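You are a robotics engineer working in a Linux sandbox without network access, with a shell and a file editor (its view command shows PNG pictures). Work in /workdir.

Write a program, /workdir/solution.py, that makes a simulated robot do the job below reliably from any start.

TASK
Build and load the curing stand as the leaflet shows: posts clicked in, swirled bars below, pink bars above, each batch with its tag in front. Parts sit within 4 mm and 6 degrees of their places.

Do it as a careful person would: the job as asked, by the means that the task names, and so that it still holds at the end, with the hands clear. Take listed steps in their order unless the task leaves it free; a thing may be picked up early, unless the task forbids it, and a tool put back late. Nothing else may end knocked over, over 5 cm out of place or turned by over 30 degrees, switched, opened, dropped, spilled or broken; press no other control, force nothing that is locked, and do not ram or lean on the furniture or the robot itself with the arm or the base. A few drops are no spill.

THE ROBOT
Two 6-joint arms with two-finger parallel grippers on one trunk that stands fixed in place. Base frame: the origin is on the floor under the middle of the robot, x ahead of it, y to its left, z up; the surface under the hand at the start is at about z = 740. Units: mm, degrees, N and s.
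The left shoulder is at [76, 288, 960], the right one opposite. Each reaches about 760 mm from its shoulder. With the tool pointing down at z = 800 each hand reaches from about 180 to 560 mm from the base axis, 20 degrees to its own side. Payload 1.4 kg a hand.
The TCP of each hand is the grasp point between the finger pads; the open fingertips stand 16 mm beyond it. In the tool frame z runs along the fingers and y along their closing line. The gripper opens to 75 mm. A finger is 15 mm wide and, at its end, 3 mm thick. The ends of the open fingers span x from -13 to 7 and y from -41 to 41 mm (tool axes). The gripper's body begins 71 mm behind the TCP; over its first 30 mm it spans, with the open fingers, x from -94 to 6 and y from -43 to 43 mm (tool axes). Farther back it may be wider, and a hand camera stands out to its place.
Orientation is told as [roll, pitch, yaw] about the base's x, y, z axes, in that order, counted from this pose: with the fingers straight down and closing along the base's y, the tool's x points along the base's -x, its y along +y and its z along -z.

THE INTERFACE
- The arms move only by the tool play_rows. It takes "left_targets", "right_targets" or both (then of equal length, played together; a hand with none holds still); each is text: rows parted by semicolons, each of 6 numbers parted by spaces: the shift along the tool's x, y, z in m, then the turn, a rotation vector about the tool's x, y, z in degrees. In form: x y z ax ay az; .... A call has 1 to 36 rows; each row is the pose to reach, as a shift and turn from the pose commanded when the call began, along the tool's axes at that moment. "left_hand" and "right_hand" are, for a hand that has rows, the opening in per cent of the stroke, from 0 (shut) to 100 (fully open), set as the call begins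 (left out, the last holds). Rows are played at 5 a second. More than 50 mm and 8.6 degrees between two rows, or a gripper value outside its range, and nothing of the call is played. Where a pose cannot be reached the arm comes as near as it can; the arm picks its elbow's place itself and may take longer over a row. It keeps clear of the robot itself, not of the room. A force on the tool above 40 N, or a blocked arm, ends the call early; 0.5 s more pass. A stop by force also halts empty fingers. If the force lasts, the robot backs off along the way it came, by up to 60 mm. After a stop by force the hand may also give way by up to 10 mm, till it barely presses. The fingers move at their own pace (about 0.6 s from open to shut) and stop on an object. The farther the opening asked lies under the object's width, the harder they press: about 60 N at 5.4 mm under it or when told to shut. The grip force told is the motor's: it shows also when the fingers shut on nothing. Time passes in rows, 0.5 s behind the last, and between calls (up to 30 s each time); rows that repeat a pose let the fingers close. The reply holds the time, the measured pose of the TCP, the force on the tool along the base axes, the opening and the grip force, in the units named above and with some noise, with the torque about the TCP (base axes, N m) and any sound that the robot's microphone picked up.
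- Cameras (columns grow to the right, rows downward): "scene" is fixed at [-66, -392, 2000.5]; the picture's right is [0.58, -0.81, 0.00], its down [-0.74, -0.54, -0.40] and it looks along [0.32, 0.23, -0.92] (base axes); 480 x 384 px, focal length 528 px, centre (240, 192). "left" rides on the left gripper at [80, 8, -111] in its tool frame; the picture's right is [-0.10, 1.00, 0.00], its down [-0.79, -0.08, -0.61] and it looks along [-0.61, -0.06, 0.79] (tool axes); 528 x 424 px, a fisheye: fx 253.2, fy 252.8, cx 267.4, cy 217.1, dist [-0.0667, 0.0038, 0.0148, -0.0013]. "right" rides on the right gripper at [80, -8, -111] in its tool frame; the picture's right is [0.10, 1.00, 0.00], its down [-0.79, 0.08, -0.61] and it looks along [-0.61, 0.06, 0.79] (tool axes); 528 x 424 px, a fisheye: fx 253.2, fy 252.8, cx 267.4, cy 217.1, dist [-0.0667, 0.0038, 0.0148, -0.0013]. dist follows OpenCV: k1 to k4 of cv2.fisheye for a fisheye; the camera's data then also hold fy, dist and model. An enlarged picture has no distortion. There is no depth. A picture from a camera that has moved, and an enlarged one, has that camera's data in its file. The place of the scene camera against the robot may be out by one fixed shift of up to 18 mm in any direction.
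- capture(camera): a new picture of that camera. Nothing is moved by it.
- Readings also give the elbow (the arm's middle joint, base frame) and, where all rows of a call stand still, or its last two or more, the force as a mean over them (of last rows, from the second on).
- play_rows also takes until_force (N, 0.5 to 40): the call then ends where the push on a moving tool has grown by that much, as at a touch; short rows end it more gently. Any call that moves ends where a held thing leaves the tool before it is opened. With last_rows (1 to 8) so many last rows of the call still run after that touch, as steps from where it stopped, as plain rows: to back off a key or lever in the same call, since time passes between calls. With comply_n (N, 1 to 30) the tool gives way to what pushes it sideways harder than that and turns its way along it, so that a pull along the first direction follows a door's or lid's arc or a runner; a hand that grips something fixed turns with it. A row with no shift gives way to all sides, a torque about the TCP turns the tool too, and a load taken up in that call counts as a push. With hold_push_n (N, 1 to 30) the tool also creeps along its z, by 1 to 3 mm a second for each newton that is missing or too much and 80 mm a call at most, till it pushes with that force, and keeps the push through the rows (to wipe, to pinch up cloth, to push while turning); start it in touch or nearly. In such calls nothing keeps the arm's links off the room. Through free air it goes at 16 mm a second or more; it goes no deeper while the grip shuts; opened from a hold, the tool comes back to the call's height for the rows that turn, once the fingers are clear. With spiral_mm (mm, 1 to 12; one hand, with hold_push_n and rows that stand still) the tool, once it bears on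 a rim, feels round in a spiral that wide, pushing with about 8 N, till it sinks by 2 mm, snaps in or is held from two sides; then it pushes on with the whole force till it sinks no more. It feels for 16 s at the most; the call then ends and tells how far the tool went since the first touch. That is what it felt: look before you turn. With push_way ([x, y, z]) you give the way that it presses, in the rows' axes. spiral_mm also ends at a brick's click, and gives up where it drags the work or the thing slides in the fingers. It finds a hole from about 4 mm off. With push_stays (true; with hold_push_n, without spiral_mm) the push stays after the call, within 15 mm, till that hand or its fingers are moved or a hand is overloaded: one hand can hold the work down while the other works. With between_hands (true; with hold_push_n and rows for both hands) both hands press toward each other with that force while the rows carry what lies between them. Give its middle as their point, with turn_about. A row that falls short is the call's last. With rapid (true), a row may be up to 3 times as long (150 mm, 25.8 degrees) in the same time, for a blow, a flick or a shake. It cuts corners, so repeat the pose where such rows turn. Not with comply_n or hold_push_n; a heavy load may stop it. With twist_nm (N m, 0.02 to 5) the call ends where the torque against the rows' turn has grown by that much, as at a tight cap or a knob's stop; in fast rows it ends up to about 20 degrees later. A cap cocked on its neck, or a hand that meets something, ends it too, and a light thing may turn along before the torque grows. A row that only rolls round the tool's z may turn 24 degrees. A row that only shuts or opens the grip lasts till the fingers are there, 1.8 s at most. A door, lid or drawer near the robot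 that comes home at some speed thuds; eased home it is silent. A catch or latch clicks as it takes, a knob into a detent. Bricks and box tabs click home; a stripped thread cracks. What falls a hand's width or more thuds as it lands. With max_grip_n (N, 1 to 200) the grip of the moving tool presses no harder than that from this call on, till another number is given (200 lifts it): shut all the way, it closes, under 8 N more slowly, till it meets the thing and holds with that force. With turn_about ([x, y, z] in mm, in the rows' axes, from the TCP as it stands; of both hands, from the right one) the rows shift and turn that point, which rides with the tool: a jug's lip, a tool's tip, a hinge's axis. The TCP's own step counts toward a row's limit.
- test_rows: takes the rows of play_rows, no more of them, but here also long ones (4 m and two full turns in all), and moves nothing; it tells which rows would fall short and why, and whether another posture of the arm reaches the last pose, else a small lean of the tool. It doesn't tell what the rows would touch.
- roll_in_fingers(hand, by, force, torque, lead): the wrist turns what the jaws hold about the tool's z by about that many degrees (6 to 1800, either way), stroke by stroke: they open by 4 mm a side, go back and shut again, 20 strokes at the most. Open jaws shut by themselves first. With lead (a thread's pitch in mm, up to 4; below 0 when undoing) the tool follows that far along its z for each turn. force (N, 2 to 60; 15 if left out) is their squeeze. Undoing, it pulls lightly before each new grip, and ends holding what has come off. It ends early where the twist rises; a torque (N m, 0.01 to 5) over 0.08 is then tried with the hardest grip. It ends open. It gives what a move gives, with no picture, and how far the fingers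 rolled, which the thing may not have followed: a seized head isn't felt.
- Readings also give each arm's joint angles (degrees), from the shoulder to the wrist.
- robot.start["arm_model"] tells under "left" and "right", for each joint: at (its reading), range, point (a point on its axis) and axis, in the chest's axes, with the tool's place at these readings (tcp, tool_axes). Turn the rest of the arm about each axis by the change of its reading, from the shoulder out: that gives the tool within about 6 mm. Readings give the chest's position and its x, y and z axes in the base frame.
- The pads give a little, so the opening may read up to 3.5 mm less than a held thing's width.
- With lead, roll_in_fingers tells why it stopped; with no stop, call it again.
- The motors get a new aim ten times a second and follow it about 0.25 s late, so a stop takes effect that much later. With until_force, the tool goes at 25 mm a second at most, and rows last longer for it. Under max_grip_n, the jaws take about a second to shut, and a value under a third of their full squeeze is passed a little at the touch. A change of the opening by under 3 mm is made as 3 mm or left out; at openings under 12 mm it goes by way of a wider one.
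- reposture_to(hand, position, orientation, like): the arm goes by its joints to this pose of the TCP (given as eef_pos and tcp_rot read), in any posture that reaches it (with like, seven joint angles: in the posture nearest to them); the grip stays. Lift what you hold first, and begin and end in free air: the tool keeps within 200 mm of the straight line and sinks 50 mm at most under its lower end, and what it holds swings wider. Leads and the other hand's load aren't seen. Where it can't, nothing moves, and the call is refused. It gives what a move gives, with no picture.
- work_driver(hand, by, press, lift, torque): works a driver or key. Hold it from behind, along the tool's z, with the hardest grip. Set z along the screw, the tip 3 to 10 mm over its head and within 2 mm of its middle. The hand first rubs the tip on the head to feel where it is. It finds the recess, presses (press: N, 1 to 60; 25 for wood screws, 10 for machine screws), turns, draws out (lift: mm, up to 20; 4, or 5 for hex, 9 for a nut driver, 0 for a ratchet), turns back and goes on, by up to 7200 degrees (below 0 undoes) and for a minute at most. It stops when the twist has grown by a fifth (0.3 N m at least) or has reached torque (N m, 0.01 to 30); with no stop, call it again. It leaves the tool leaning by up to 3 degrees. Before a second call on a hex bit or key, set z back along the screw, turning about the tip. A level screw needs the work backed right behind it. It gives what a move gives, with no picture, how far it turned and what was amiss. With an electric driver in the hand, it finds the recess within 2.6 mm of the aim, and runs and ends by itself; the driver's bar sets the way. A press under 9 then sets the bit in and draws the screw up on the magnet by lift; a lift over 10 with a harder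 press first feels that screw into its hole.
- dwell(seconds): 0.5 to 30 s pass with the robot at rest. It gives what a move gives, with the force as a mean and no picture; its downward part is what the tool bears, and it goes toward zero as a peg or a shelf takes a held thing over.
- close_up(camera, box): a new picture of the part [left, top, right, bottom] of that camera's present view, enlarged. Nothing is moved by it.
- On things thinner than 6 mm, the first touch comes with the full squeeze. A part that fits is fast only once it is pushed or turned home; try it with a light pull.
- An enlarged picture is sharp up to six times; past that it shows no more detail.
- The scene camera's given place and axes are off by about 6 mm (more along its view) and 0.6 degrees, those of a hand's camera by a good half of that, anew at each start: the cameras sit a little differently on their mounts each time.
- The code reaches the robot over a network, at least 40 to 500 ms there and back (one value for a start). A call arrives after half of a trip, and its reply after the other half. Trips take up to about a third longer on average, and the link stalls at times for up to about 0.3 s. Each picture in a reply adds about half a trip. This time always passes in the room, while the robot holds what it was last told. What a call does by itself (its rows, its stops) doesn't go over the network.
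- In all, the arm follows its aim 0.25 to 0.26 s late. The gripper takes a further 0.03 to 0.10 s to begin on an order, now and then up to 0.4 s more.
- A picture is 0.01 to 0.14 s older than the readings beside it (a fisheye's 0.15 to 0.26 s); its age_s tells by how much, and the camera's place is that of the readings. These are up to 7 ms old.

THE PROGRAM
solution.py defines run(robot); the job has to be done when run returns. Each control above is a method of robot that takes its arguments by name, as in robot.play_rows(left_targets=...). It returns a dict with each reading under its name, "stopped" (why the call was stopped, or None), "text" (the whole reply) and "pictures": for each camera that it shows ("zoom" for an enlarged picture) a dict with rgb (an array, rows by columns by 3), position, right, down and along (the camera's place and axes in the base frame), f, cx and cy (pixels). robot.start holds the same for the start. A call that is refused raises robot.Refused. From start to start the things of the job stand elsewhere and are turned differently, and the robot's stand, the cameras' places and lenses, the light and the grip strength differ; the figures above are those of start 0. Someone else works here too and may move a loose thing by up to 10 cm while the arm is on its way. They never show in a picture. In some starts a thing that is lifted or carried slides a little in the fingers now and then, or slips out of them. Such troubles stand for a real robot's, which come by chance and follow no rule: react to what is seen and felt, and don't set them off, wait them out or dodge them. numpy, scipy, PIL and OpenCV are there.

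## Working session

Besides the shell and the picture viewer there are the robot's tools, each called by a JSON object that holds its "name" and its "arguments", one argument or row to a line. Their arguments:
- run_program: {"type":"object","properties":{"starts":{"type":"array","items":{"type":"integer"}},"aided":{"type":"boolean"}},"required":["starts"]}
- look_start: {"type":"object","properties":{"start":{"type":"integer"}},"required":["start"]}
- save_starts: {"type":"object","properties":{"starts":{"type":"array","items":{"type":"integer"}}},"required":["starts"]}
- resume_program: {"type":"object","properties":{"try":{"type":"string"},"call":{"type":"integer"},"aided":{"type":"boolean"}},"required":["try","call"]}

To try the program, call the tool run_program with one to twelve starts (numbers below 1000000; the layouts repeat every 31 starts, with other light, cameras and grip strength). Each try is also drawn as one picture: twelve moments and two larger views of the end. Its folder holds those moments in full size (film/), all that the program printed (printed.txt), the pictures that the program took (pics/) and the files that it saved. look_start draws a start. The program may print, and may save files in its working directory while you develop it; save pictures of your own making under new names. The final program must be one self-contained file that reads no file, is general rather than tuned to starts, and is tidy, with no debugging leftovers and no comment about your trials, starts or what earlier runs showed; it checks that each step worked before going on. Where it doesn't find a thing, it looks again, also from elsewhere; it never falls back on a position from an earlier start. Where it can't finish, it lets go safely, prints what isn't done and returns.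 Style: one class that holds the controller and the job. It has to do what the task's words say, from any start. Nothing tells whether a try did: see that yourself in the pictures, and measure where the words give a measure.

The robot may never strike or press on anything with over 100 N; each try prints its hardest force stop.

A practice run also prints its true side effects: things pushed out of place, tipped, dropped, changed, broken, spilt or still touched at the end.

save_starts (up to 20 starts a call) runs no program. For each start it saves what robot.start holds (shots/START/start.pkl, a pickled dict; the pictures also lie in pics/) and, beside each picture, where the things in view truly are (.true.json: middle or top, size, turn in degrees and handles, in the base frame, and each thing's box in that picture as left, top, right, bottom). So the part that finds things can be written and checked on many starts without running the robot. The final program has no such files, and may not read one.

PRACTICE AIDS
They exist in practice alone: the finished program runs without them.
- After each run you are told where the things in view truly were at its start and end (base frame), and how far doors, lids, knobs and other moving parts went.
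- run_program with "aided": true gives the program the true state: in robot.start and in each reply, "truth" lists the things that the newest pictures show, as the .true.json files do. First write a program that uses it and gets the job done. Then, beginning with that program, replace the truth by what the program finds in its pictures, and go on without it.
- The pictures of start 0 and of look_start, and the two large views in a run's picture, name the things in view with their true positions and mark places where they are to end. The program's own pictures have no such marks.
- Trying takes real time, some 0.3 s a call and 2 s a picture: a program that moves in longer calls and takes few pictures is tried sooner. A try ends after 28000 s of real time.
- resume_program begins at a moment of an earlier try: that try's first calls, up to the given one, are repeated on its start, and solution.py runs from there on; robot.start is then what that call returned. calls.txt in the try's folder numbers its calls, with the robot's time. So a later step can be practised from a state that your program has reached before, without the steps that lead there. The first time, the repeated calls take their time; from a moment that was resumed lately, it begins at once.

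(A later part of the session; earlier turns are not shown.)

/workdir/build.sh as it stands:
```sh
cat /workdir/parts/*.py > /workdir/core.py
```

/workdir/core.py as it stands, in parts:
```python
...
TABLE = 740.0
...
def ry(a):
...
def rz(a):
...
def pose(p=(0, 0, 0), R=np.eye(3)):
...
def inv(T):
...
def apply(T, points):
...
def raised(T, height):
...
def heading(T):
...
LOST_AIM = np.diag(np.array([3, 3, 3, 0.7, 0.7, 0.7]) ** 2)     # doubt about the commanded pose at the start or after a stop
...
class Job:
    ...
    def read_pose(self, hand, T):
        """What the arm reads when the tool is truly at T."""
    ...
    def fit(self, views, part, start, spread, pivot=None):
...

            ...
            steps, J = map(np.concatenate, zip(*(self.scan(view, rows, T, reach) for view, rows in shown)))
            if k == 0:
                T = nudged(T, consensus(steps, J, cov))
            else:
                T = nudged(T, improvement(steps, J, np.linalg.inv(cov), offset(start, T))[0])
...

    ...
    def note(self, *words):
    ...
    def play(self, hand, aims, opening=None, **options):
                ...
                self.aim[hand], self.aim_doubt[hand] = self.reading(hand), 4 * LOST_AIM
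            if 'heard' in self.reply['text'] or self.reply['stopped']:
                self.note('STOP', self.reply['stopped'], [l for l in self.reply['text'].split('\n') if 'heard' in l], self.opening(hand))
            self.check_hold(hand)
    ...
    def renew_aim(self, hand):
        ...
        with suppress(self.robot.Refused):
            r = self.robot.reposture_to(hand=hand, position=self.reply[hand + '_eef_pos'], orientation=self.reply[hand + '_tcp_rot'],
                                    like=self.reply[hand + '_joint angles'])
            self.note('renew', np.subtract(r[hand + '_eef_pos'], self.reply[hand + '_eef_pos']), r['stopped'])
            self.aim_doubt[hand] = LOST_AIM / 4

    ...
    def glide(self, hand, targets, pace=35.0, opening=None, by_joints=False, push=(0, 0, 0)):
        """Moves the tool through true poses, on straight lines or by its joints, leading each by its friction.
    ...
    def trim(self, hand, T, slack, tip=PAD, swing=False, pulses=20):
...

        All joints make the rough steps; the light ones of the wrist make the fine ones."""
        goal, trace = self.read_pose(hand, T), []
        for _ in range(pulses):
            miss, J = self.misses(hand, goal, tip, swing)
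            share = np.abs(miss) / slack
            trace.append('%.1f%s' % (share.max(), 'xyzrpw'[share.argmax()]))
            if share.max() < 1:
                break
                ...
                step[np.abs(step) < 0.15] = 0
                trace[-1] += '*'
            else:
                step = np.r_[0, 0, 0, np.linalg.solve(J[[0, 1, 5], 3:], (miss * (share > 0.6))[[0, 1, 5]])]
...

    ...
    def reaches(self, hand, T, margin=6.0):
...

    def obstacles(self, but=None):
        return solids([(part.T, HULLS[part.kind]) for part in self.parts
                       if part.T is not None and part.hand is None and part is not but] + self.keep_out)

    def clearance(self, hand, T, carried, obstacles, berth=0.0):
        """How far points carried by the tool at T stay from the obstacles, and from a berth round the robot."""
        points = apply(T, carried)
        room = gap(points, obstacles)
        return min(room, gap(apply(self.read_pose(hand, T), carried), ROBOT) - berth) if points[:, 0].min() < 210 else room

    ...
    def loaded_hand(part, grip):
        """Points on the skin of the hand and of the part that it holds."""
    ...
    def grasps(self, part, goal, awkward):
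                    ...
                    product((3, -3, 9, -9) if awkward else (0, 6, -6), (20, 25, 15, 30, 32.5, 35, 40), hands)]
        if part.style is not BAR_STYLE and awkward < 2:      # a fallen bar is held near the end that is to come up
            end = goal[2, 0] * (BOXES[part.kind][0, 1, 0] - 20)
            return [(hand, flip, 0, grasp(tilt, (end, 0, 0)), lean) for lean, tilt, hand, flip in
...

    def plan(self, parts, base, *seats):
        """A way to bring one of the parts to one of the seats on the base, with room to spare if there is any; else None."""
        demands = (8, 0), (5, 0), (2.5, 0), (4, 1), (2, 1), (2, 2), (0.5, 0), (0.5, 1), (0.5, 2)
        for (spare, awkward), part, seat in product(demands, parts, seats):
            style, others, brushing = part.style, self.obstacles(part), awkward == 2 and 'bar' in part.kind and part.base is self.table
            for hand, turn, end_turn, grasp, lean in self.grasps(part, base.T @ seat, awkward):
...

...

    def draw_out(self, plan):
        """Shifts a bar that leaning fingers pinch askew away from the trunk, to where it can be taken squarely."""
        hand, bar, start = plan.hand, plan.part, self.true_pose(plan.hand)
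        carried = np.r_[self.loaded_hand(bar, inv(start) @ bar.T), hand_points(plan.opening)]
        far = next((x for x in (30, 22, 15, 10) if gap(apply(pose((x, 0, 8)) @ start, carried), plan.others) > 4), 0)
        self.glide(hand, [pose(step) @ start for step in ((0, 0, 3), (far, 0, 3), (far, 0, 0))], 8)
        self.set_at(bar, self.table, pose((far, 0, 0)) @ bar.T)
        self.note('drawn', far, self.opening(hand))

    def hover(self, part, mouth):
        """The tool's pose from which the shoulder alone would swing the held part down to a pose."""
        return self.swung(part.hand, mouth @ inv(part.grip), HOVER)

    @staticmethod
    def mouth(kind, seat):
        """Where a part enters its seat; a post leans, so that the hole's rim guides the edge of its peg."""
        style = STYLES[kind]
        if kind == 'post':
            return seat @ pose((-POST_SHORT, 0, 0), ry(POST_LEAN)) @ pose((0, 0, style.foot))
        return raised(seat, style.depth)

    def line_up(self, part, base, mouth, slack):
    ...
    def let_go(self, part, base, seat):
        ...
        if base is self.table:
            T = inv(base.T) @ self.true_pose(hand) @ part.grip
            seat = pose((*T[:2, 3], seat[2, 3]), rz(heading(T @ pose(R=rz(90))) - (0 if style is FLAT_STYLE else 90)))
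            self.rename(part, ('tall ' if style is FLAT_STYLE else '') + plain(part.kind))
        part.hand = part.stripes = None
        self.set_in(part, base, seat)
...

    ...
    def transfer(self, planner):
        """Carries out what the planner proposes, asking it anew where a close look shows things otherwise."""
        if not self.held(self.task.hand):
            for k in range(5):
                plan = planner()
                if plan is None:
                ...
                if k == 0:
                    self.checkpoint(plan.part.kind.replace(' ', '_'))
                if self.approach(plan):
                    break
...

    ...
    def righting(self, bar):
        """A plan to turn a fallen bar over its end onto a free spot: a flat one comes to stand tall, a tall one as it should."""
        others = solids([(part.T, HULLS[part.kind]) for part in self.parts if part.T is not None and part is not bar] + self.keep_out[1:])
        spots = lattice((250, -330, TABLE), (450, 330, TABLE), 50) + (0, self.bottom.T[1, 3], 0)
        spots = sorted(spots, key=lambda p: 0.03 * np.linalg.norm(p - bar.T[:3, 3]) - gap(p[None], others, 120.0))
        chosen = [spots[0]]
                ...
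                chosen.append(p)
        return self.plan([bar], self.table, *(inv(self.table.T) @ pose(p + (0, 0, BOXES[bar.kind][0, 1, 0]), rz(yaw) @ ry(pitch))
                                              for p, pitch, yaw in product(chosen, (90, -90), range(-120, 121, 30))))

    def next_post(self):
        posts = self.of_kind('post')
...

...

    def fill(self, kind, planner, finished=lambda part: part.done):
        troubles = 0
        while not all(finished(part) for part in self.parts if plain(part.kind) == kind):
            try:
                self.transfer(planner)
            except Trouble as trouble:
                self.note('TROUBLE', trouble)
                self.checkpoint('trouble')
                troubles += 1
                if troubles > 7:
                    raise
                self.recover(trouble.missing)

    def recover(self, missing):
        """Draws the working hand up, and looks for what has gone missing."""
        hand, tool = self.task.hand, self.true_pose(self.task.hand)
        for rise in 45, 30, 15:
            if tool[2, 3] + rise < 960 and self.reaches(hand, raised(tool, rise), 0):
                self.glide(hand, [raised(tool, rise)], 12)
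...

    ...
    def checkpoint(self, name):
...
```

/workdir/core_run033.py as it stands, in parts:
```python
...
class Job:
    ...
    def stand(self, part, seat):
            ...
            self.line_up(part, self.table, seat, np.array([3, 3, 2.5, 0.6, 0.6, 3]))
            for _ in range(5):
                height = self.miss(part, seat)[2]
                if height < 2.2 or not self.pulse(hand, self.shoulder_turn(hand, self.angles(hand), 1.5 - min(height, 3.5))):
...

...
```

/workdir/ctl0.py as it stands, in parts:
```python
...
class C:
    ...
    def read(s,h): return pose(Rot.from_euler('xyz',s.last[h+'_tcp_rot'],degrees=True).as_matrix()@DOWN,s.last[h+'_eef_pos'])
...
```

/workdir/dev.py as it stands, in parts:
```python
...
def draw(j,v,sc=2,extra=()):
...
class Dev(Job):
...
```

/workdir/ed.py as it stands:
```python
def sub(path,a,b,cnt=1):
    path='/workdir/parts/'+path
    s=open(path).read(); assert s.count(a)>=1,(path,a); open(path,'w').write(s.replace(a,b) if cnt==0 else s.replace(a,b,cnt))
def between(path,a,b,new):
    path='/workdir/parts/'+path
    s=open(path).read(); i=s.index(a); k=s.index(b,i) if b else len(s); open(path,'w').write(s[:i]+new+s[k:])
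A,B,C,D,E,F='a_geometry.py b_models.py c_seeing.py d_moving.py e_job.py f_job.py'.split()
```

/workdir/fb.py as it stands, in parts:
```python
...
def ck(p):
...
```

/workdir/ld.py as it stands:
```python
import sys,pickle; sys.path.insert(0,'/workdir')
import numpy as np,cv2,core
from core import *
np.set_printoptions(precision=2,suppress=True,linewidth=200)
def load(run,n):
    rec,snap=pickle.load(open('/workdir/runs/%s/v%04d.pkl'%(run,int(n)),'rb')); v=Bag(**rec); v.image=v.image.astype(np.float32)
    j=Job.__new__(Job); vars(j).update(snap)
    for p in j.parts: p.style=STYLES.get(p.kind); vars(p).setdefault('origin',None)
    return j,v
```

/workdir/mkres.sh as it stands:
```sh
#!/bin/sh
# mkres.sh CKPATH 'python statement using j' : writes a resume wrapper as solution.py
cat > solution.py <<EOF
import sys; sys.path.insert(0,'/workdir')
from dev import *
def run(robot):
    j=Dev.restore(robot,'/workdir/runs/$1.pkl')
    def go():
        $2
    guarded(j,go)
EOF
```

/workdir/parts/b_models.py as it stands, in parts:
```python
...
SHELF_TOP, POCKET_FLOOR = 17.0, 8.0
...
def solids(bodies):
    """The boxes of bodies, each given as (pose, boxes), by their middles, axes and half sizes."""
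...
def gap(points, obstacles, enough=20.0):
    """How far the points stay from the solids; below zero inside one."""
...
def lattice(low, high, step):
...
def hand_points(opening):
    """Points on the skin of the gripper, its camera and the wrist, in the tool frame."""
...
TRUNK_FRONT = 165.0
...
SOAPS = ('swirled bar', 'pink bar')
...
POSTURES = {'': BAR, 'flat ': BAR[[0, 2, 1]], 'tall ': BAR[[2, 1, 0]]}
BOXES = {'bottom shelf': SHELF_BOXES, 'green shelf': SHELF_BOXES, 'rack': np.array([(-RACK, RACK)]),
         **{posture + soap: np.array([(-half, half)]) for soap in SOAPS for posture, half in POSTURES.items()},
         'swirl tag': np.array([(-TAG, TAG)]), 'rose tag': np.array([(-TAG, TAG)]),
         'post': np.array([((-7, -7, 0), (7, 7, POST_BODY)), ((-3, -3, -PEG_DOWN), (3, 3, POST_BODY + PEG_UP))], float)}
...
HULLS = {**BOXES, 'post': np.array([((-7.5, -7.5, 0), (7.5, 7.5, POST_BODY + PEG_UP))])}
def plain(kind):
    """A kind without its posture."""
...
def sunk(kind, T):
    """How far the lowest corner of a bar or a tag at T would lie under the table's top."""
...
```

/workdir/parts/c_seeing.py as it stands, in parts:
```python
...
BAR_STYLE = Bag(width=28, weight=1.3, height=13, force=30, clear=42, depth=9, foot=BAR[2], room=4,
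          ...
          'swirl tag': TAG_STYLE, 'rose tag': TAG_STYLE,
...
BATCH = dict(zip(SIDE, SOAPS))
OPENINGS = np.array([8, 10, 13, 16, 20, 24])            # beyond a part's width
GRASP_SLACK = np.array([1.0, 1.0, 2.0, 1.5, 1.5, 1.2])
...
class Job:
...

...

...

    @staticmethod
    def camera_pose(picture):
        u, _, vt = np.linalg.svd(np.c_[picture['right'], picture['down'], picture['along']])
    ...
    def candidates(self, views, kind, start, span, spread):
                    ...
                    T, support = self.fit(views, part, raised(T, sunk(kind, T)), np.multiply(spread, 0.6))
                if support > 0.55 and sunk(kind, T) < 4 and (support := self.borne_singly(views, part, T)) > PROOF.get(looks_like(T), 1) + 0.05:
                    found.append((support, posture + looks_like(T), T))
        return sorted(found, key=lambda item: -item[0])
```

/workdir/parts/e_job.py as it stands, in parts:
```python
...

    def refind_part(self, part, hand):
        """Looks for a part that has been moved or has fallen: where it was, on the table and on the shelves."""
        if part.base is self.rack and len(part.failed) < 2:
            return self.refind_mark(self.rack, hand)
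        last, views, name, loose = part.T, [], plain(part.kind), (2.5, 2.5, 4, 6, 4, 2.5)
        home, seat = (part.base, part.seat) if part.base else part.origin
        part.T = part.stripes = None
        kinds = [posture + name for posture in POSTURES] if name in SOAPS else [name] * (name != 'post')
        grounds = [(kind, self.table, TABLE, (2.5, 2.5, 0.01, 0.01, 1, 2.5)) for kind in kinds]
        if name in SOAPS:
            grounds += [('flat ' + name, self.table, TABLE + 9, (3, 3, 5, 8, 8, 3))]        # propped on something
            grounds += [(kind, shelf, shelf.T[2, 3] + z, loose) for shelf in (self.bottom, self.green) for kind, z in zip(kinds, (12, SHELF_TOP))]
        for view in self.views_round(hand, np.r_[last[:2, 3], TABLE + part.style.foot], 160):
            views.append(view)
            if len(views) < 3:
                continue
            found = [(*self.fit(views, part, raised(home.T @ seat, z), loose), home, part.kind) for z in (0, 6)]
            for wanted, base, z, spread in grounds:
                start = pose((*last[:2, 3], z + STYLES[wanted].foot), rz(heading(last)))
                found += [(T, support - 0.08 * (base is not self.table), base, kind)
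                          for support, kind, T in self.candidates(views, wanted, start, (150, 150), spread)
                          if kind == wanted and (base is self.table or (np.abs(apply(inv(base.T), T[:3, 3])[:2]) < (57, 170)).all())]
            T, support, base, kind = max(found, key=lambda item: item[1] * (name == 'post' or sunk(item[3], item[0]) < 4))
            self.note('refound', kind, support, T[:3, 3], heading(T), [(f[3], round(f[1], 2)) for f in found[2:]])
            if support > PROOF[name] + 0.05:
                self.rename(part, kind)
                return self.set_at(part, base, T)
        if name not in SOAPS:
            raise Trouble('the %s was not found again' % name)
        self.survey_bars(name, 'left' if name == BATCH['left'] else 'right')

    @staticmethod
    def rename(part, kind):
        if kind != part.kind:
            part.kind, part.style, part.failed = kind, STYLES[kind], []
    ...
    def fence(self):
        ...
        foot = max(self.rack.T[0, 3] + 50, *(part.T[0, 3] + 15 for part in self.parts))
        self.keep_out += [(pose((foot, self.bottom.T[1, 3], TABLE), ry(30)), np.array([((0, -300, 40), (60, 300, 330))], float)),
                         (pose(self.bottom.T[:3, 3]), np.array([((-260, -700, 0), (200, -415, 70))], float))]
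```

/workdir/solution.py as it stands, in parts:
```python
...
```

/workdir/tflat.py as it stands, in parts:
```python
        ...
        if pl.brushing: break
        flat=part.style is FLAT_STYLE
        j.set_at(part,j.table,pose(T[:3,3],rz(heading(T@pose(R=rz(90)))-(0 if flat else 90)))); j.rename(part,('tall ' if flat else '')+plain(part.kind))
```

View /workdir/v/m.jpg

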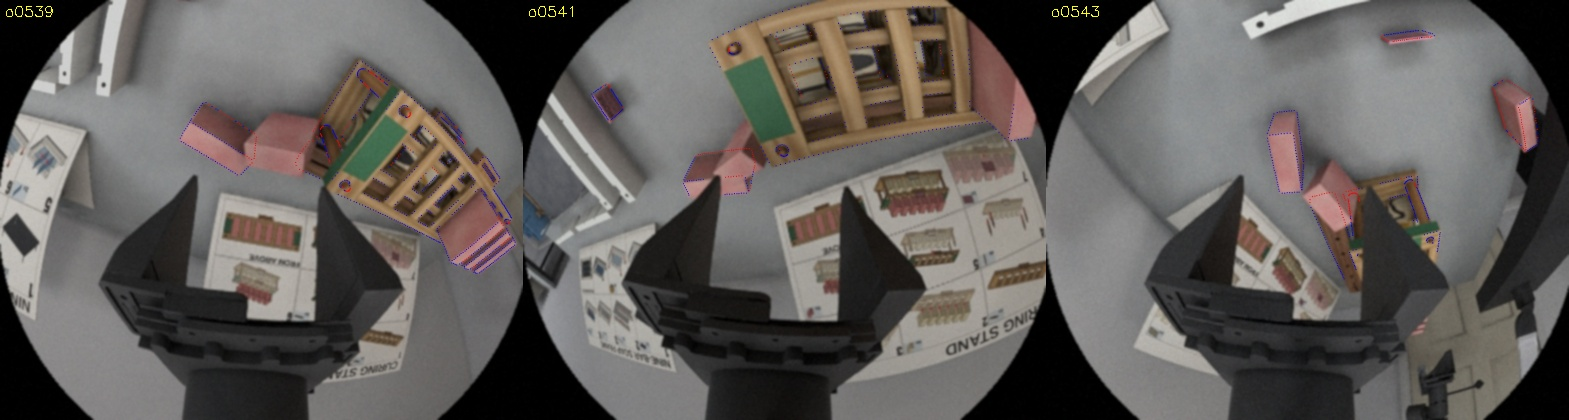

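```bash
cd /workdir && cat > tsp3.py <<'EOF'
from fb import *
import glob,dev
run,n='042_start16',536
j=ck('%s/ck%04d_trouble'%(run,n)); part=j.task.part; last=part.T
vs=[539,541,543]; views=[load(run,k)[1] for k in vs]; j=load(run,vs[2])[0]; part=j.parts[part.number]; part.T=None; name='pink bar'
for kind in (name,'flat '+name,'tall '+name):
    t=time.time(); c=j.candidates(views,kind,pose((*last[:2,3],TABLE+9+STYLES[kind].foot),rz(heading(last))),(150,150),(4,4,5,12,12,4))
    print(' ',kind,'%.0fs'%(time.time()-t),len(c))
    for s,k,T in c[:4]: print('     %.2f'%s,k,T[:3,3],'%.0f'%heading(T),'tilt',np.degrees(T[2,:2]))
b=Bag(kind=name,stripes=None,hand=None); out=[]; t=time.time(); rng=np.random.default_rng(0)
for R in Rotation.random(400,random_state=0).as_matrix():
    T,s=j.fit(views,b,pose(np.array([540,-115,780])+rng.standard_normal(3)*10,R),(6,6,6,9,9,9)); out.append((s,T))
print(time.time()-t)
for s,T in sorted(out,key=lambda o:-o[0])[:6]: print('%.2f'%s,T[:3,3],T[2,:3],sunk(name,T))
T=max(out,key=lambda o:o[0])[1]
cv2.imwrite('v/m.jpg',np.hstack([dev.draw(j,v,2,[(b,T)])[100:600,250:800] for v in views]))
EOF
python3 tsp3.py
```

```text
  pink bar 2s 1
     0.80 pink bar [ 524.16 -193.25  771.71] 75 tilt [0.78 0.63]
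  flat pink bar 1s 0
  tall pink bar 3s 3
     0.91 tall pink bar [ 488.62 -126.84  790.56] 115 tilt [19.18 -0.67]
     0.91 tall pink bar [ 488.71 -126.95  790.56] 114 tilt [18.95 -0.65]
     0.90 tall pink bar [ 488.66 -126.82  790.53] 114 tilt [19.18 -0.64]
19.71922993659973
0.48 [ 509.48 -121.07  788.49] [0.03 0.43 0.9 ] -14.111137790528964
0.47 [ 514.33 -124.36  785.32] [ 0.44  0.47 -0.76] 2.6037805654900055
0.47 [ 506.54 -120.1   792.1 ] [ 0.04 -0.42  0.91] -17.40160700502222
0.46 [ 491.3  -116.03  779.39] [-0.97  0.03  0.26] 8.860417581263391
0.46 [ 498.99 -129.7   793.52] [-0.48  0.19  0.86] -5.260210270274278
0.44 [ 507.16 -114.91  790.52] [ 0.55 -0.45  0.71] -0.3339649402193956
```

View /workdir/v/m.jpg

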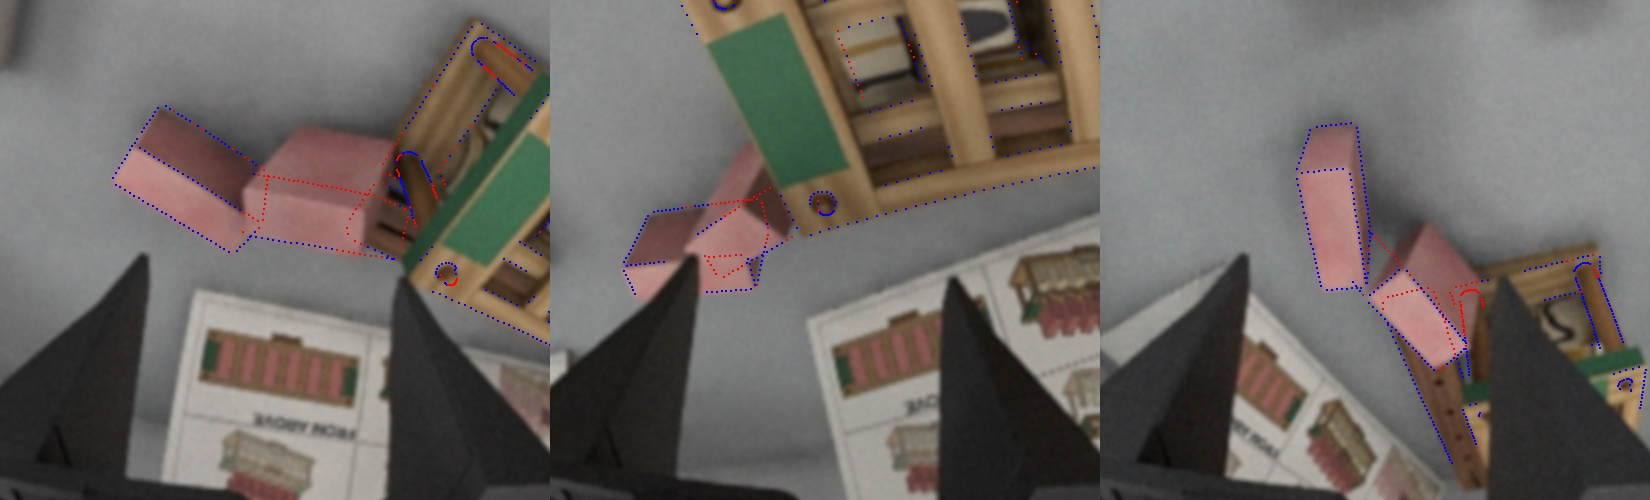

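```bash
cd /workdir && cat > e26.py <<'EOF'
from ed import *
sub(C,'''                if support > 0.55 and sunk(kind, T) < 4 and (support := self.borne_singly(views, part, T)) > PROOF.get(looks_like(T), 1) + 0.05:
                    found.append((support, posture + looks_like(T), T))''','''                if support > 0.55 and sunk(kind, T) < 4 and not self.occupied(T[None, :3, 3]) and looks_like(T):
                    found.append((self.borne_singly(views, part, T), posture + looks_like(T), T))''')
sub(C,'''        return sorted(found, key=lambda item: -item[0])''','''        return sorted((item for item in found if item[0] > PROOF[plain(item[1])] + 0.05), key=lambda item: -item[0])''')
between(E,'''    def refind_part(self''','''    @staticmethod
    def rename''','''    def refind_part(self, part, hand):
        """Looks for a part that has been moved or has fallen: where it was, on the table, on the shelves and propped up."""
        if part.base is self.rack and len(part.failed) < 2:
            return self.refind_mark(self.rack, hand)
        last, views, name, loose = part.T, [], plain(part.kind), (2.5, 2.5, 4, 6, 4, 2.5)
        home, seat = (part.base, part.seat) if part.base else part.origin
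        part.T = part.stripes = None
        kinds = [posture + name for posture in POSTURES] if name in SOAPS else [name] * (name != 'post')
        grounds = [(kind, self.table, TABLE, (2.5, 2.5, 0.01, 0.01, 1, 2.5)) for kind in kinds]
        if name in SOAPS:
            grounds += [(kind, shelf, shelf.T[2, 3] + z, loose) for shelf in (self.bottom, self.green) for kind, z in zip(kinds, (12, SHELF_TOP))]
            grounds += [(kind, self.table, TABLE + 9, (4, 4, 5, 10, 10, 4)) for kind in kinds]
        for view in self.views_round(hand, np.r_[last[:2, 3], TABLE + part.style.foot], 160):
            views.append(view)
            if len(views) < 3:
                continue
            fits = [self.fit(views, part, raised(home.T @ seat, z), loose) for z in (0, 6)]
            found = [(support * (name == 'post' or sunk(part.kind, T) < 4), part.kind, home, T) for T, support in fits]
            for wanted, base, z, spread in grounds:
                if max(item[0] for item in found) < 0.9:
                    start = pose((*last[:2, 3], z + STYLES[wanted].foot), rz(heading(last)))
                    found += [(support - 0.06 * (z > TABLE), kind, base, T)
                              for support, kind, T in self.candidates(views, wanted, start, (150, 150), spread)
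                              if kind == wanted and (base is self.table or (np.abs(apply(inv(base.T), T[:3, 3])[:2]) < (57, 170)).all())]
            support, kind, base, T = max(found, key=lambda item: item[0])
            self.note('refound', kind, support, T[:3, 3], heading(T), [(f[1], round(float(f[0]), 2)) for f in found])
            if support > PROOF[name] + 0.05:
                self.rename(part, kind)
                return self.set_at(part, base, T)
        if name not in SOAPS:
            raise Trouble('the %s was not found again' % name)
        self.survey_bars(name, 'left' if name == BATCH['left'] else 'right')

''')
EOF
python3 e26.py && sh build.sh && sed -i 's/; part=j.parts\[part.number\]$/; part=j.parts[part.number]; part.origin=part.origin or (j.table,inv(j.table.T)@pose((300,0,770)))/' tflat.py && python3 tflat.py 044_start45:41 042_start16:536 049_start133:186 049_start133:615 2>&1 | cut -c1-260
```

```text
044_start45 [44, 46, 48, 50, 52]
   refound flat swirled bar 0.87 [323.32 284.99 764.32] 69.9 [('swirled bar', 0.3), ('swirled bar', 0.29), ('swirled bar', 0.77), ('flat swirled bar', 0.87), ('flat swirled bar', 0.74), ('flat swirled bar', 0.73), ('tall swirled bar', 0.7)]
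   50s
   plan flat swirled bar 7 left turn 0 0 tilt 45.0 lean 0 at [-21.5   0.    8. ] open 75 spare 8 (np.float64(7.015539041740091), np.float64(13.13350749366833)) J3 132.57
   to [250.   416.75 781.5 ] q [-19.87  17.4  136.33  29.54  32.3   87.55] [ 54.27  47.32 104.75  70.05 -21.12  25.45] False 0s
   plan tall swirled bar 7 left turn 180 0 tilt -35.0 lean 0 at [10.  0. 24.] open 52 spare 8 (np.float64(11.999999999999982), np.float64(17.48727944568236)) J3 99.09
   to [450.   416.75 770.  ] q [ 18.3   44.27 100.94  70.91  13.55 -16.68] [  36.08   47.76   94.41   50.09  -51.8  -102.73] False 0s
042_start16 [539, 541, 543, 545, 547]
   refound tall pink bar 0.85 [ 488.72 -127.13  790.62] 114.16 [('pink bar', 0.0), ('pink bar', 0.0), ('tall pink bar', 0.85), ('tall pink bar', 0.85), ('tall pink bar', 0.85)]
   32s
   plan tall pink bar 13 right turn 180 0 tilt 10.0 lean 17 at [ 0.  0. 33.] open 52 spare 2 (np.float64(9.44693974973816), np.float64(18.003163680062336)) J3 94.8
   to [250.   266.49 770.  ] q [ 11.38  35.16  99.16  29.26  13.13 -83.67] [ 11.38  35.16  99.16  29.26  13.13 -83.67] True 6s
049_start133 [190, 192, 194, 198, 200]
   refound swirled bar 0.89 [602.42 170.05 770.44] -89.53 [('swirled bar', 0.89), ('swirled bar', 0.89), ('swirled bar', 0.88), ('swirled bar', 0.88), ('swirled bar', 0.87), ('swirled bar', 0.83), ('swirled bar', 0.82)]
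   46s
049_start133 [618, 620, 622, 624, 626]
   refound flat pink bar 0.8 [ 481.95 -258.65  875.78] 6.46 [('pink bar', 0.0), ('pink bar', 0.09), ('flat pink bar', 0.8), ('flat pink bar', 0.8)]
   17s
   plan flat pink bar 13 right turn 0 0 tilt 45.0 lean 0 at [-21.5   0.    8. ] open 75 spare 8 (np.float64(5.6899572622268195), np.float64(6.040790595345246)) J3 125.9
   to [ 300.   -309.83  781.5 ] q [  8.16   5.75 132.09  -5.49  -5.14   4.93] [-41.95  24.99 144.81  20.82  42.96 -71.33] False 0s
   plan tall pink bar 13 right turn 0 0 tilt -30.0 lean 0 at [10.  0. 24.] open 52 spare 8 (np.float64(11.999999999999709), np.float64(19.465622834576067)) J3 96.47
   to [ 300.   -309.83  770.  ] q [-11.76  42.94  98.92  66.18   8.29 -13.82] [  37.62   23.05  147.74   20.38  -60.14 -101.73] False 0s
```

```bash
cd /workdir && cat > e27.py <<'EOF'
from ed import *
sub(F,'''        if part.style is not BAR_STYLE and awkward < 2:      # a fallen bar is held near the end that is to come up
''','''        if awkward == 2 and (part.base is not self.table or part.T[0, 3] > TRUNK_FRONT + 90):
            return []
        if awkward < 2 and abs(goal[2, 0]) > 0.5:       # a fallen bar is held near the end that is to come up
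''')
sub(F,"awkward == 2 and 'bar' in part.kind and part.base is self.table","awkward == 2 and 'bar' in part.kind")
sub(F,'''            T = inv(base.T) @ self.true_pose(hand) @ part.grip
            seat = pose((*T[:2, 3], seat[2, 3]), rz(heading(T @ pose(R=rz(90))) - (0 if style is FLAT_STYLE else 90)))
            self.rename(part, ('tall ' if style is FLAT_STYLE else '') + plain(part.kind))
''','''            T, across = inv(base.T) @ self.true_pose(hand) @ part.grip, 90
            if abs(seat[2, 0]) > 0.5:
                posture, across = ('tall ', 0) if style is FLAT_STYLE else ('', 90)
                self.rename(part, posture + plain(part.kind))
            seat = pose((*T[:2, 3], seat[2, 3]), rz(heading(T @ pose(R=rz(90))) - across))
''')
sub(F,'''        """A plan to turn a fallen bar over its end onto a free spot: a flat one comes to stand tall, a tall one as it should."""
''','''        """A plan to turn a fallen bar over its end onto a free spot, or else to take it there as it lies.

        A flat bar comes to stand tall, a tall one as it should."""
''')
between(F,'''        return self.plan([bar], self.table, *(inv(self.table.T) @ pose(p + (0, 0, BOXES''','''    def next_post''','''        back, (long, _, high) = inv(self.table.T), BOXES[bar.kind][0, 1]
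        turned = [back @ pose(p + (0, 0, long), rz(yaw) @ ry(pitch)) for p, pitch, yaw in product(chosen, (90, -90), range(-120, 121, 30))]
        return (self.plan([bar], self.table, *turned, demands=DEMANDS[:5])
                or self.plan([bar], self.table, *(back @ pose(p + (0, 0, high)) for p in chosen)))

''')
sub(F,'''    def plan(self, parts, base, *seats):''','''    def plan(self, parts, base, *seats, demands=DEMANDS):''')
sub(F,'''        demands = (8, 0), (5, 0), (2.5, 0), (4, 1), (2, 1), (2, 2), (0.5, 0), (0.5, 1), (0.5, 2)
''','')
sub(C,'''OPENINGS = np.array''','''# What a plan is asked for, in turn: so much room to spare, with grasps that are so awkward.
DEMANDS = (8, 0), (5, 0), (2.5, 0), (4, 1), (2, 1), (2, 2), (0.5, 0), (0.5, 1), (0.5, 2)
OPENINGS = np.array''')
between(F,'''    def fill(self''','''    def recover''','''    def fill(self, kind, planner, finished=lambda part: part.done):
        """Transfers parts till all of a kind are finished; after a mishap it looks and begins the transfer anew."""
        troubles = 0
        for _ in range(30):
            if all(finished(part) for part in self.parts if plain(part.kind) == kind):
                return
            try:
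                self.transfer(planner)
            except Trouble as trouble:
                self.note('TROUBLE', trouble)
                self.checkpoint('trouble')
                troubles += 1
                if troubles > 8:
                    raise
                self.recover(trouble.missing)
        raise Trouble('the work on the %ss makes no headway' % kind)

''')
EOF
python3 e27.py && sh build.sh && sed -i "s/^        flat=part.style is FLAT_STYLE/        if abs(pl.seat[2,0])<.5: j.set_at(part,j.table,T); continue\n        flat=part.style is FLAT_STYLE/" tflat.py && python3 tflat.py 042_start16:536 051_start139:726 2>&1 | cut -c1-260
```

```text
042_start16 [539, 541, 543, 545, 547]
   refound tall pink bar 0.85 [ 488.72 -127.13  790.62] 114.16 [('pink bar', 0.0), ('pink bar', 0.0), ('tall pink bar', 0.85), ('tall pink bar', 0.85), ('tall pink bar', 0.85)]
   29s
   NO PLAN 10s
051_start139 [730, 732, 734, 736, 738]
   refound flat pink bar 0.97 [ 197.61 -376.58  754.  ] -80.25 [('pink bar', 0.03), ('pink bar', 0.03), ('flat pink bar', 0.97), ('flat pink bar', 0.97), ('flat pink bar', 0.97), ('flat pink bar', 0.97), ('flat pink bar', 0.97)]
   4s
   plan flat pink bar 13 right turn 0 0 tilt 0.0 lean -17 at [20.  0.  8.] open 73 spare 0.5 (np.float64(3.7356367737600777), np.float64(1.1422727153308188)) J3 136.62
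   to [ 250.   -187.08  754.  ] q [-29.49  20.59 139.51  30.65 -12.01 -47.91] [-29.49  20.59 139.51  30.65 -12.01 -47.91] True 20s
```

```bash
cd /workdir && cat > e28.py <<'EOF'
from ed import *
sub(F,"        if awkward == 2 and (part.base is not self.table or part.T[0, 3] > TRUNK_FRONT + 90):","        if awkward == 2 and part.base is not self.table:")
between(F,'''    def draw_out(self''','''    def hover(self''','''    def draw_out(self, plan):
        """Shifts a bar that leaning fingers pinch askew away from the trunk and its neighbours, to be taken squarely there."""
        hand, bar, start = plan.hand, plan.part, self.true_pose(plan.hand)
        carried, others = np.r_[self.loaded_hand(bar, inv(start) @ bar.T), hand_points(plan.opening)], self.neighbours(bar)

        def leeway(step):
            return gap(apply(pose(step + (0, 0, 8)) @ start, carried), plan.others)

        def room(step):
            place = bar.T[:3, 3] + step
            return gap(place[None], others, 120.0) + 3 * min(place[0] - TRUNK_FRONT, 90)

        steps = [rz(way) @ (far, 0, 0) for far, way in product((30, 22, 15, 10), range(0, 360, 30))]
        least = min(4, leeway(np.zeros(3)))
        step = max((step for step in steps if min(leeway(step), leeway(step / 2)) >= least and self.reaches(hand, pose(step) @ start, 1)),
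                   key=room, default=np.zeros(3))
        self.glide(hand, [pose(share * step + (0, 0, z)) @ start for share, z in ((0, 3), (1, 3), (1, 0))], 8)
        self.set_at(bar, self.table, pose(step) @ bar.T)
        self.note('drawn', step, self.opening(hand))

''')
sub(F,'''        others = solids([(part.T, HULLS[part.kind]) for part in self.parts if part.T is not None and part is not bar] + self.keep_out[1:])
        spots = lattice((250, -330, TABLE), (450, 330, TABLE), 50) + (0, self.bottom.T[1, 3], 0)
''','''        spots, others = lattice((250, -330, TABLE), (450, 330, TABLE), 50) + (0, self.bottom.T[1, 3], 0), self.neighbours(bar)
''')
between(D,'''    def obstacles(self''','''    def clearance(self''','''    def obstacles(self, but=None):
        return solids([(part.T, HULLS[part.kind]) for part in self.parts
                       if part.T is not None and part.hand is None and part is not but] + self.keep_out)

    def neighbours(self, part):
        """All obstacles to a part but the table, which comes last."""
        return tuple(values[:-1] for values in self.obstacles(part))

''')
sub(E,'''        self.keep_out += [(pose((foot''','''        self.keep_out[:0] = [(pose((foot''')
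sub(E,'''                         (pose(self.bottom.T[:3, 3])''','''                             (pose(self.bottom.T[:3, 3])''')
EOF
python3 e28.py && sh build.sh && cat >> dev.py <<'EOF'
_d=Dev.defaults
def defaults(s):
    _d(s); s.keep_out.sort(key=lambda k: k[1][0,1,2]==TABLE-1)
    for p in s.parts: p.origin=p.origin or (s.table,pose((0,0,30)))
Dev.defaults=defaults
EOF
sh mkres.sh 042_start16/ck0536_trouble "j.recover(j.task.part); j.build()"; python3 -c "import core"
```

```text
(no output)
```

{"name": "resume_program", "arguments": {
  "try": "042_start16",
  "call": 536
}}

```text
start 16: the program ran to its end; ended at 1415 s after 150 calls; force stops 0; side effects: none; picture: runs/055_start16/film.png
truly, at the start (base frame, mm): bottom slatted shelf middle [414.0, 80.0, 748.0], turned -90.0 degrees; green-ended shelf middle [246.0, 69.0, 748.0], turned -91.0 degrees; swirled soap bar middle [206.0, 312.0, 770.0], turned -80.0 degrees; swirled soap bar middle [280.0, 351.0, 770.0], turned -96.0 degrees; swirled soap bar middle [335.0, 351.0, 770.0], turned -93.0 degrees; swirled soap bar middle [384.0, 310.0, 770.0], turned -91.0 degrees; swirled soap bar middle [443.0, 351.0, 770.0], turned -105.0 degrees; swirled soap bar middle [505.0, 355.0, 770.0], turned -102.0 degrees; batch tag middle [526.0, 224.0, 764.0], turned -91.0 degrees; rose clay soap bar middle [203.0, -174.0, 770.0], turned -67.0 degrees; rose clay soap bar middle [270.0, -168.0, 770.0], turned -92.0 degrees; rose clay soap bar middle [332.0, -181.0, 770.0], turned -80.0 degrees; rose clay soap bar middle [390.0, -170.0, 770.0], turned -88.0 degrees; rose clay soap bar middle [449.0, -157.0, 770.0], turned -70.0 degrees; rose clay soap bar middle [522.0, -190.0,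 770.0], turned -105.0 degrees; batch tag middle [520.0, -46.0, 764.0], turned -91.0 degrees
truly, at the end (base frame, mm): bottom slatted shelf middle [415.0, 80.0, 748.0], turned -90.0 degrees; green-ended shelf middle [415.0, 79.0, 851.0], turned -90.0 degrees; swirled soap bar middle [422.0, -42.0, 778.0], turned 180.0 degrees; swirled soap bar middle [423.0, 8.0, 778.0], turned 180.0 degrees; swirled soap bar middle [424.0, 56.0, 778.0], turned 0.0 degrees; swirled soap bar middle [422.0, 104.0, 778.0], turned -1.0 degrees; swirled soap bar middle [422.0, 153.0, 778.0], turned 180.0 degrees; swirled soap bar middle [423.0, 201.0, 778.0], turned 179.0 degrees; batch tag middle [358.0, 81.0, 763.0], turned -90.0 degrees; rose clay soap bar middle [423.0, 8.0, 880.0], turned -179.0 degrees; rose clay soap bar middle [424.0, 200.0, 880.0], turned 0.0 degrees; rose clay soap bar middle [424.0, 151.0, 880.0], turned 0.0 degrees; rose clay soap bar middle [423.0, 103.0, 880.0], turned 180.0 degrees; rose clay soap bar middle [426.0, -41.0, 880.0], turned 0.0 degrees; rose clay soap bar middle [423.0, 55.0, 880.0], turned 180.0 degrees; batch tag middle [359.0, 79.0, 865.0], turned -90.0 degrees
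```

```bash
cd /workdir && cat > sm.sh <<'EOF'
#!/bin/sh
grep -E "plan|refound|refind|TROUBLE|STOP|set down|drawn|BLOCKED|GIVEUP|Error" $1/log.txt | grep -v snap | cut -c1-${W:-130}
EOF
sh sm.sh runs/055_start16; sh mkres.sh 044_start45/ck0041_trouble "j.recover(j.task.part); j.fill('swirled bar', lambda: j.next_bar(j.bottom, 'swirled bar'))"
```

```text
543 1059 refound tall pink bar 0.85 [488.7 -126.6 790.4] 114.76 [('pink bar', 0.0), ('pink bar', 0.0), ('tall pink bar', 0.85), ('
543 1059 plan pink bar 17 right turn 0 0 tilt 28.00 lean 0 at [0.00 0.00 13.0] open 38 spare 8 [5.0 4.6] J3 79.53
565 1132 plan pink bar 18 right turn 180 0 tilt 28.00 lean 14 at [0.00 0.00 13.0] open 44 spare 2.50 [4.1 20.0] J3 139.39
595 1196 plan tall pink bar 13 right turn 180 0 tilt -30.00 lean 12 at [10.0 0.00 24.0] open 52 spare 4 [7.3 20.0] J3 64.09
612 1248 set down [-0.51 2.48 1.34 0.64 0.06 0.00] [-2.00 -4.7 4.4]
615 1252 plan pink bar 13 left turn 180 0 tilt 20.00 lean 0 at [0.00 0.00 13.0] open 52 spare 8 [12.0 20.0] J3 145.99
649 1334 plan rose tag 20 right turn 0 0 tilt 20.00 lean 0 at [0.00 0.00 13.0] open 74 spare 8 [12.0 19.5] J3 126.07
```

{"name": "resume_program", "arguments": {
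  "try": "044_start45",
  "call": 41
}}

```text
start 45: the program ran to its end; ended at 575 s after 219 calls; force stops 0; side effects: none; picture: runs/056_start45/film.png
truly, at the start (base frame, mm): bottom slatted shelf middle [416.0, 87.0, 748.0], turned -88.0 degrees; green-ended shelf middle [244.0, 87.0, 748.0], turned -86.0 degrees; swirled soap bar middle [192.0, 326.0, 770.0], turned -73.0 degrees; swirled soap bar middle [276.0, 326.0, 770.0], turned -97.0 degrees; swirled soap bar middle [339.0, 369.0, 770.0], turned -85.0 degrees; swirled soap bar middle [405.0, 330.0, 770.0], turned -91.0 degrees; swirled soap bar middle [450.0, 331.0, 770.0], turned -89.0 degrees; swirled soap bar middle [563.0, 356.0, 770.0], turned -79.0 degrees; batch tag middle [550.0, 218.0, 764.0], turned -92.0 degrees; rose clay soap bar middle [200.0, -209.0, 770.0], turned -97.0 degrees; rose clay soap bar middle [257.0, -175.0, 770.0], turned -102.0 degrees; rose clay soap bar middle [326.0, -174.0, 770.0], turned -77.0 degrees; rose clay soap bar middle [390.0, -196.0, 770.0], turned -99.0 degrees; rose clay soap bar middle [459.0, -191.0, 770.0], turned -93.0 degrees; rose clay soap bar middle [580.0, -174.0, 770.0], turned -125.0 degrees; batch tag middle [541.0, -52.0, 764.0], turned -92.0 degrees
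truly, at the end (base frame, mm): bottom slatted shelf middle [416.0, 87.0, 748.0], turned -88.0 degrees; green-ended shelf middle [244.0, 87.0, 748.0], turned -86.0 degrees; swirled soap bar middle [420.0, 159.0, 778.0], turned -178.0 degrees; swirled soap bar middle [417.0, 208.0, 778.0], turned -178.0 degrees; swirled soap bar middle [430.0, -32.0, 778.0], turned 2.0 degrees; swirled soap bar middle [428.0, 15.0, 778.0], turned 2.0 degrees; swirled soap bar middle [424.0, 63.0, 778.0], turned 2.0 degrees; swirled soap bar middle [425.0, 110.0, 778.0], turned 2.0 degrees; batch tag middle [550.0, 218.0, 764.0], turned -92.0 degrees; rose clay soap bar middle [200.0, -209.0, 770.0], turned -97.0 degrees; rose clay soap bar middle [257.0, -175.0, 770.0], turned -102.0 degrees; rose clay soap bar middle [326.0, -174.0, 770.0], turned -77.0 degrees; rose clay soap bar middle [390.0, -196.0, 770.0], turned -99.0 degrees; rose clay soap bar middle [459.0, -191.0, 770.0], turned -93.0 degrees; rose clay soap bar middle [580.0, -174.0, 770.0], turned -125.0 degrees; batch tag middle [541.0, -52.0, 764.0], turned -92.0 degrees
```

```bash
cd /workdir && cp -r parts parts_bak11 && cat > e29.py <<'EOF'
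from ed import *
sub(D,'''            if 'heard' in self.reply['text'] or self.reply['stopped']:
''','''            if 'heard' in self.reply['text'] or self.reply['stopped']:  # dev
''')
between(D,'''            r = self.robot.reposture_to''','''            self.aim_doubt[hand] = LOST_AIM / 4''','''            self.robot.reposture_to(hand=hand, position=self.reply[hand + '_eef_pos'],
                                    orientation=self.reply[hand + '_tcp_rot'], like=self.reply[hand + '_joint angles'])
''')
sub(D,'''        goal, trace = self.read_pose(hand, T), []
''','''        goal = self.read_pose(hand, T)
        trace = []  # dev
''')
sub(D,"'xyzrpw'[share.argmax()]))\n","'xyzrpw'[share.argmax()]))  # dev\n")
sub(D,"trace[-1] += '*'\n","trace[-1] += '*'  # dev\n")
sub(F,'''            for k in range(5):
                plan = planner()''','''            for _ in range(5):
                plan = planner()''')
sub(F,'''                if k == 0:
                    self.checkpoint(plan.part.kind.replace(' ', '_'))
''','''                self.checkpoint(plan.part.kind.replace(' ', '_'))
''')
EOF
python3 e29.py && sh build.sh && cat > mkfinal.py <<'EOF'
import re,ast
s=open('/workdir/core.py').read()
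s=re.sub(r'    def (note|pulsed|zoomed|checkpoint)\(self[^\n]*\n        pass\n\n','',s)
lines=[l for l in s.split('\n') if not re.match(r'\s*self\.(note|pulsed|zoomed|checkpoint)\(',l) and not l.endswith('# dev')]
s='\n'.join(lines)
s=re.sub(r'(?<=[^\n])\n(    # -----)',r'\n\n\1',s)
ast.parse(s)
open('/workdir/final.py','w').write(s)
print(len(lines),'lines; longer than 130:',[i+1 for i,l in enumerate(s.split('\n')) if len(l)>130])
EOF
python3 mkfinal.py; python3 -m black --version; python3 -m pyflakes --version; python3 -m pycodestyle --version; awk 'length>130' final.py | wc -l; awk 'length>120' final.py | wc -l
```

```text
1890 lines; longer than 130: [241, 244, 469, 501, 700, 710, 779, 897, 905, 1226, 1227, 1241, 1254, 1258, 1278, 1291, 1338, 1375, 1378, 1407, 1408, 1421, 1424, 1426, 1461, 1558, 1797, 1813, 1882]
29
75
python3.13: No module named black
python3.13: No module named pyflakes
python3.13: No module named pycodestyle
```

```bash
cd /workdir && awk 'length>130 {print}' final.py
```

```text
    rows = [arc((0, 0, z), radius, toward + np.arange(-60.0, 61, 10), 1, ANY) for z, radius in ((0, POST_RADIUS), (-PEG_DOWN, PEG_RADIUS))]
        for radius, a, b in ((POST_RADIUS, 2, POST_BODY - 2), (PEG_RADIUS, -PEG_DOWN, -PEG_DOWN + 5), (TIP_RADIUS, POST_BODY + 6, ball[2])):
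    return np.clip(np.max([np.ptp(colours, axis=-1) / (0.12 * light.clip(20)) - 0.5, (85 - light) / 20, (light - 185) / 20], 0), 0, 1)
# how far it draws back toward the shoulder as it lands, the steps in which its seat is sought, and whether its seat is so narrow that it takes enlarged pictures.
        steps, J = self.scan(self.enlarged(view, apply(T, (-x, 0, -z))), line((-x, -10, -z), (-x, 10, -z), (-1, 0, -1), ANY, 1), T, 27)
            rows += [line((-x, y, 2 - z), (-x, y, z - 3), (0, 0, sense), BRIGHT, 0.4), line((3 - x, y, z), (x - 3, y, z), (sense, 0, 0), BRIGHT, 0.5)]
            for shift, value in ((0, np.c_[way.real, way.imag, 0 * way.real]), (-3, [0, 0, 1.5 * (not wooden)]), (4, [0, 0, -1.5 * (not wooden)])):
                allowed = 8 + 4 * np.sqrt((lambda G: (G @ self.cov @ G.T).diagonal())(self.error_rows(view.hand, view.read))[:3].sum())
        fits = [self.fit([view], self.rack, T, 9 * LYING) for T in self.search([view], 'rack', start, (70, 120), np.arange(-15, 16, 2), 4)]
                start, core = pose((410, self.bottom.T[1, 3] + (y + 35) * SIDE[hand], TABLE + STYLES[wanted].foot)), BOXES[wanted][0, 1] - 3
                for support, seen, T in self.candidates(views, wanted, start, (270, 150), 2.5 * LYING * [1, 1, 1, 1, 1, 5]) if bars else ():
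            tool = next((T for T in tools if self.reaches(hand, T) and self.clearance(hand, T, hand_points(75), self.obstacles()) > 18), None)
                trials = [T for z in levels for T in self.search([view], mark.kind, pose((*mark.T[:2, 3], z), rz(heading(mark.T))),
                T, support, z = max(fits, key=lambda fit: fit[1] * len(self.showing(view, mark, fit[0])) ** 0.5, default=(None, 0, 0))
            grounds += [(kind, shelf, shelf.T[2, 3] + z, loose) for shelf in (self.bottom, self.green) for kind, z in zip(kinds, (12, SHELF_TOP))]
                              if kind == wanted and (base is self.table or (np.abs(apply(inv(base.T), T[:3, 3])[:2]) < (57, 170)).all())]
        self.keep_out[:0] = [(pose((foot, self.bottom.T[1, 3], TABLE), ry(30)), np.array([((0, -300, 40), (60, 300, 330))], float)),
        shifts, tilts = [(x, 0, 9 * (awkward > 0 and part.style is not FLAT_STYLE)) for x in (0, -20, 20, -31, 31)[:1 + 2 * awkward]], (10, 20, 0, 28, -10, 35)
                    product(sorted(SIDE, key=lambda hand: -SIDE[hand] * part.T[1, 3]), (17, -17, 21, -21), shifts, tilts, (0, 180))]
                and all(self.clearance(plan.hand, raised(T, z), hand_points(opening), plan.others, max(spare - style.room, 0)) >= min(spare, style.room)
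                        for T, opening in zip(self.ends(plan), (plan.opening, style.width + 8, style.width)) for z in (0, 15, 30)))
                if (any(joint_margin(joints(hand, T)) < -12 for T in ends) or any(np.allclose(plan.taking, T) for T in part.failed)
                for plan.opening in sorted(np.minimum(style.width + OPENINGS, 75), key=lambda opening: -min(self.leeway(plan, opening))):
                        if brushing or self.route(hand, *(raised(T, style.depth + 10) for T in ends), self.loaded_hand(part, inv(grasp)), others):
            if other is not part and other.T is not None and other.base is self.table and np.linalg.norm(offset(other.T, part.T)[:3]) < 90:
        step = max((step for step in steps if min(leeway(step), leeway(step / 2)) >= least and self.reaches(hand, pose(step) @ start, 1)),
        turned = [back @ pose(p + (0, 0, long), rz(yaw) @ ry(pitch)) for p, pitch, yaw in product(chosen, (90, -90), range(-120, 121, 30))]
        beyond = sorted(spots(range(355, 480, 20), range(-380, -345, 5), (-90,)), key=lambda T: -gap(apply(T, room), obstacles, 40.0))
            print('Stopped because %s. Not in place: %s.' % (trouble, ', '.join('%s (%d)' % item for item in undone.items()) or 'nothing'))
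```

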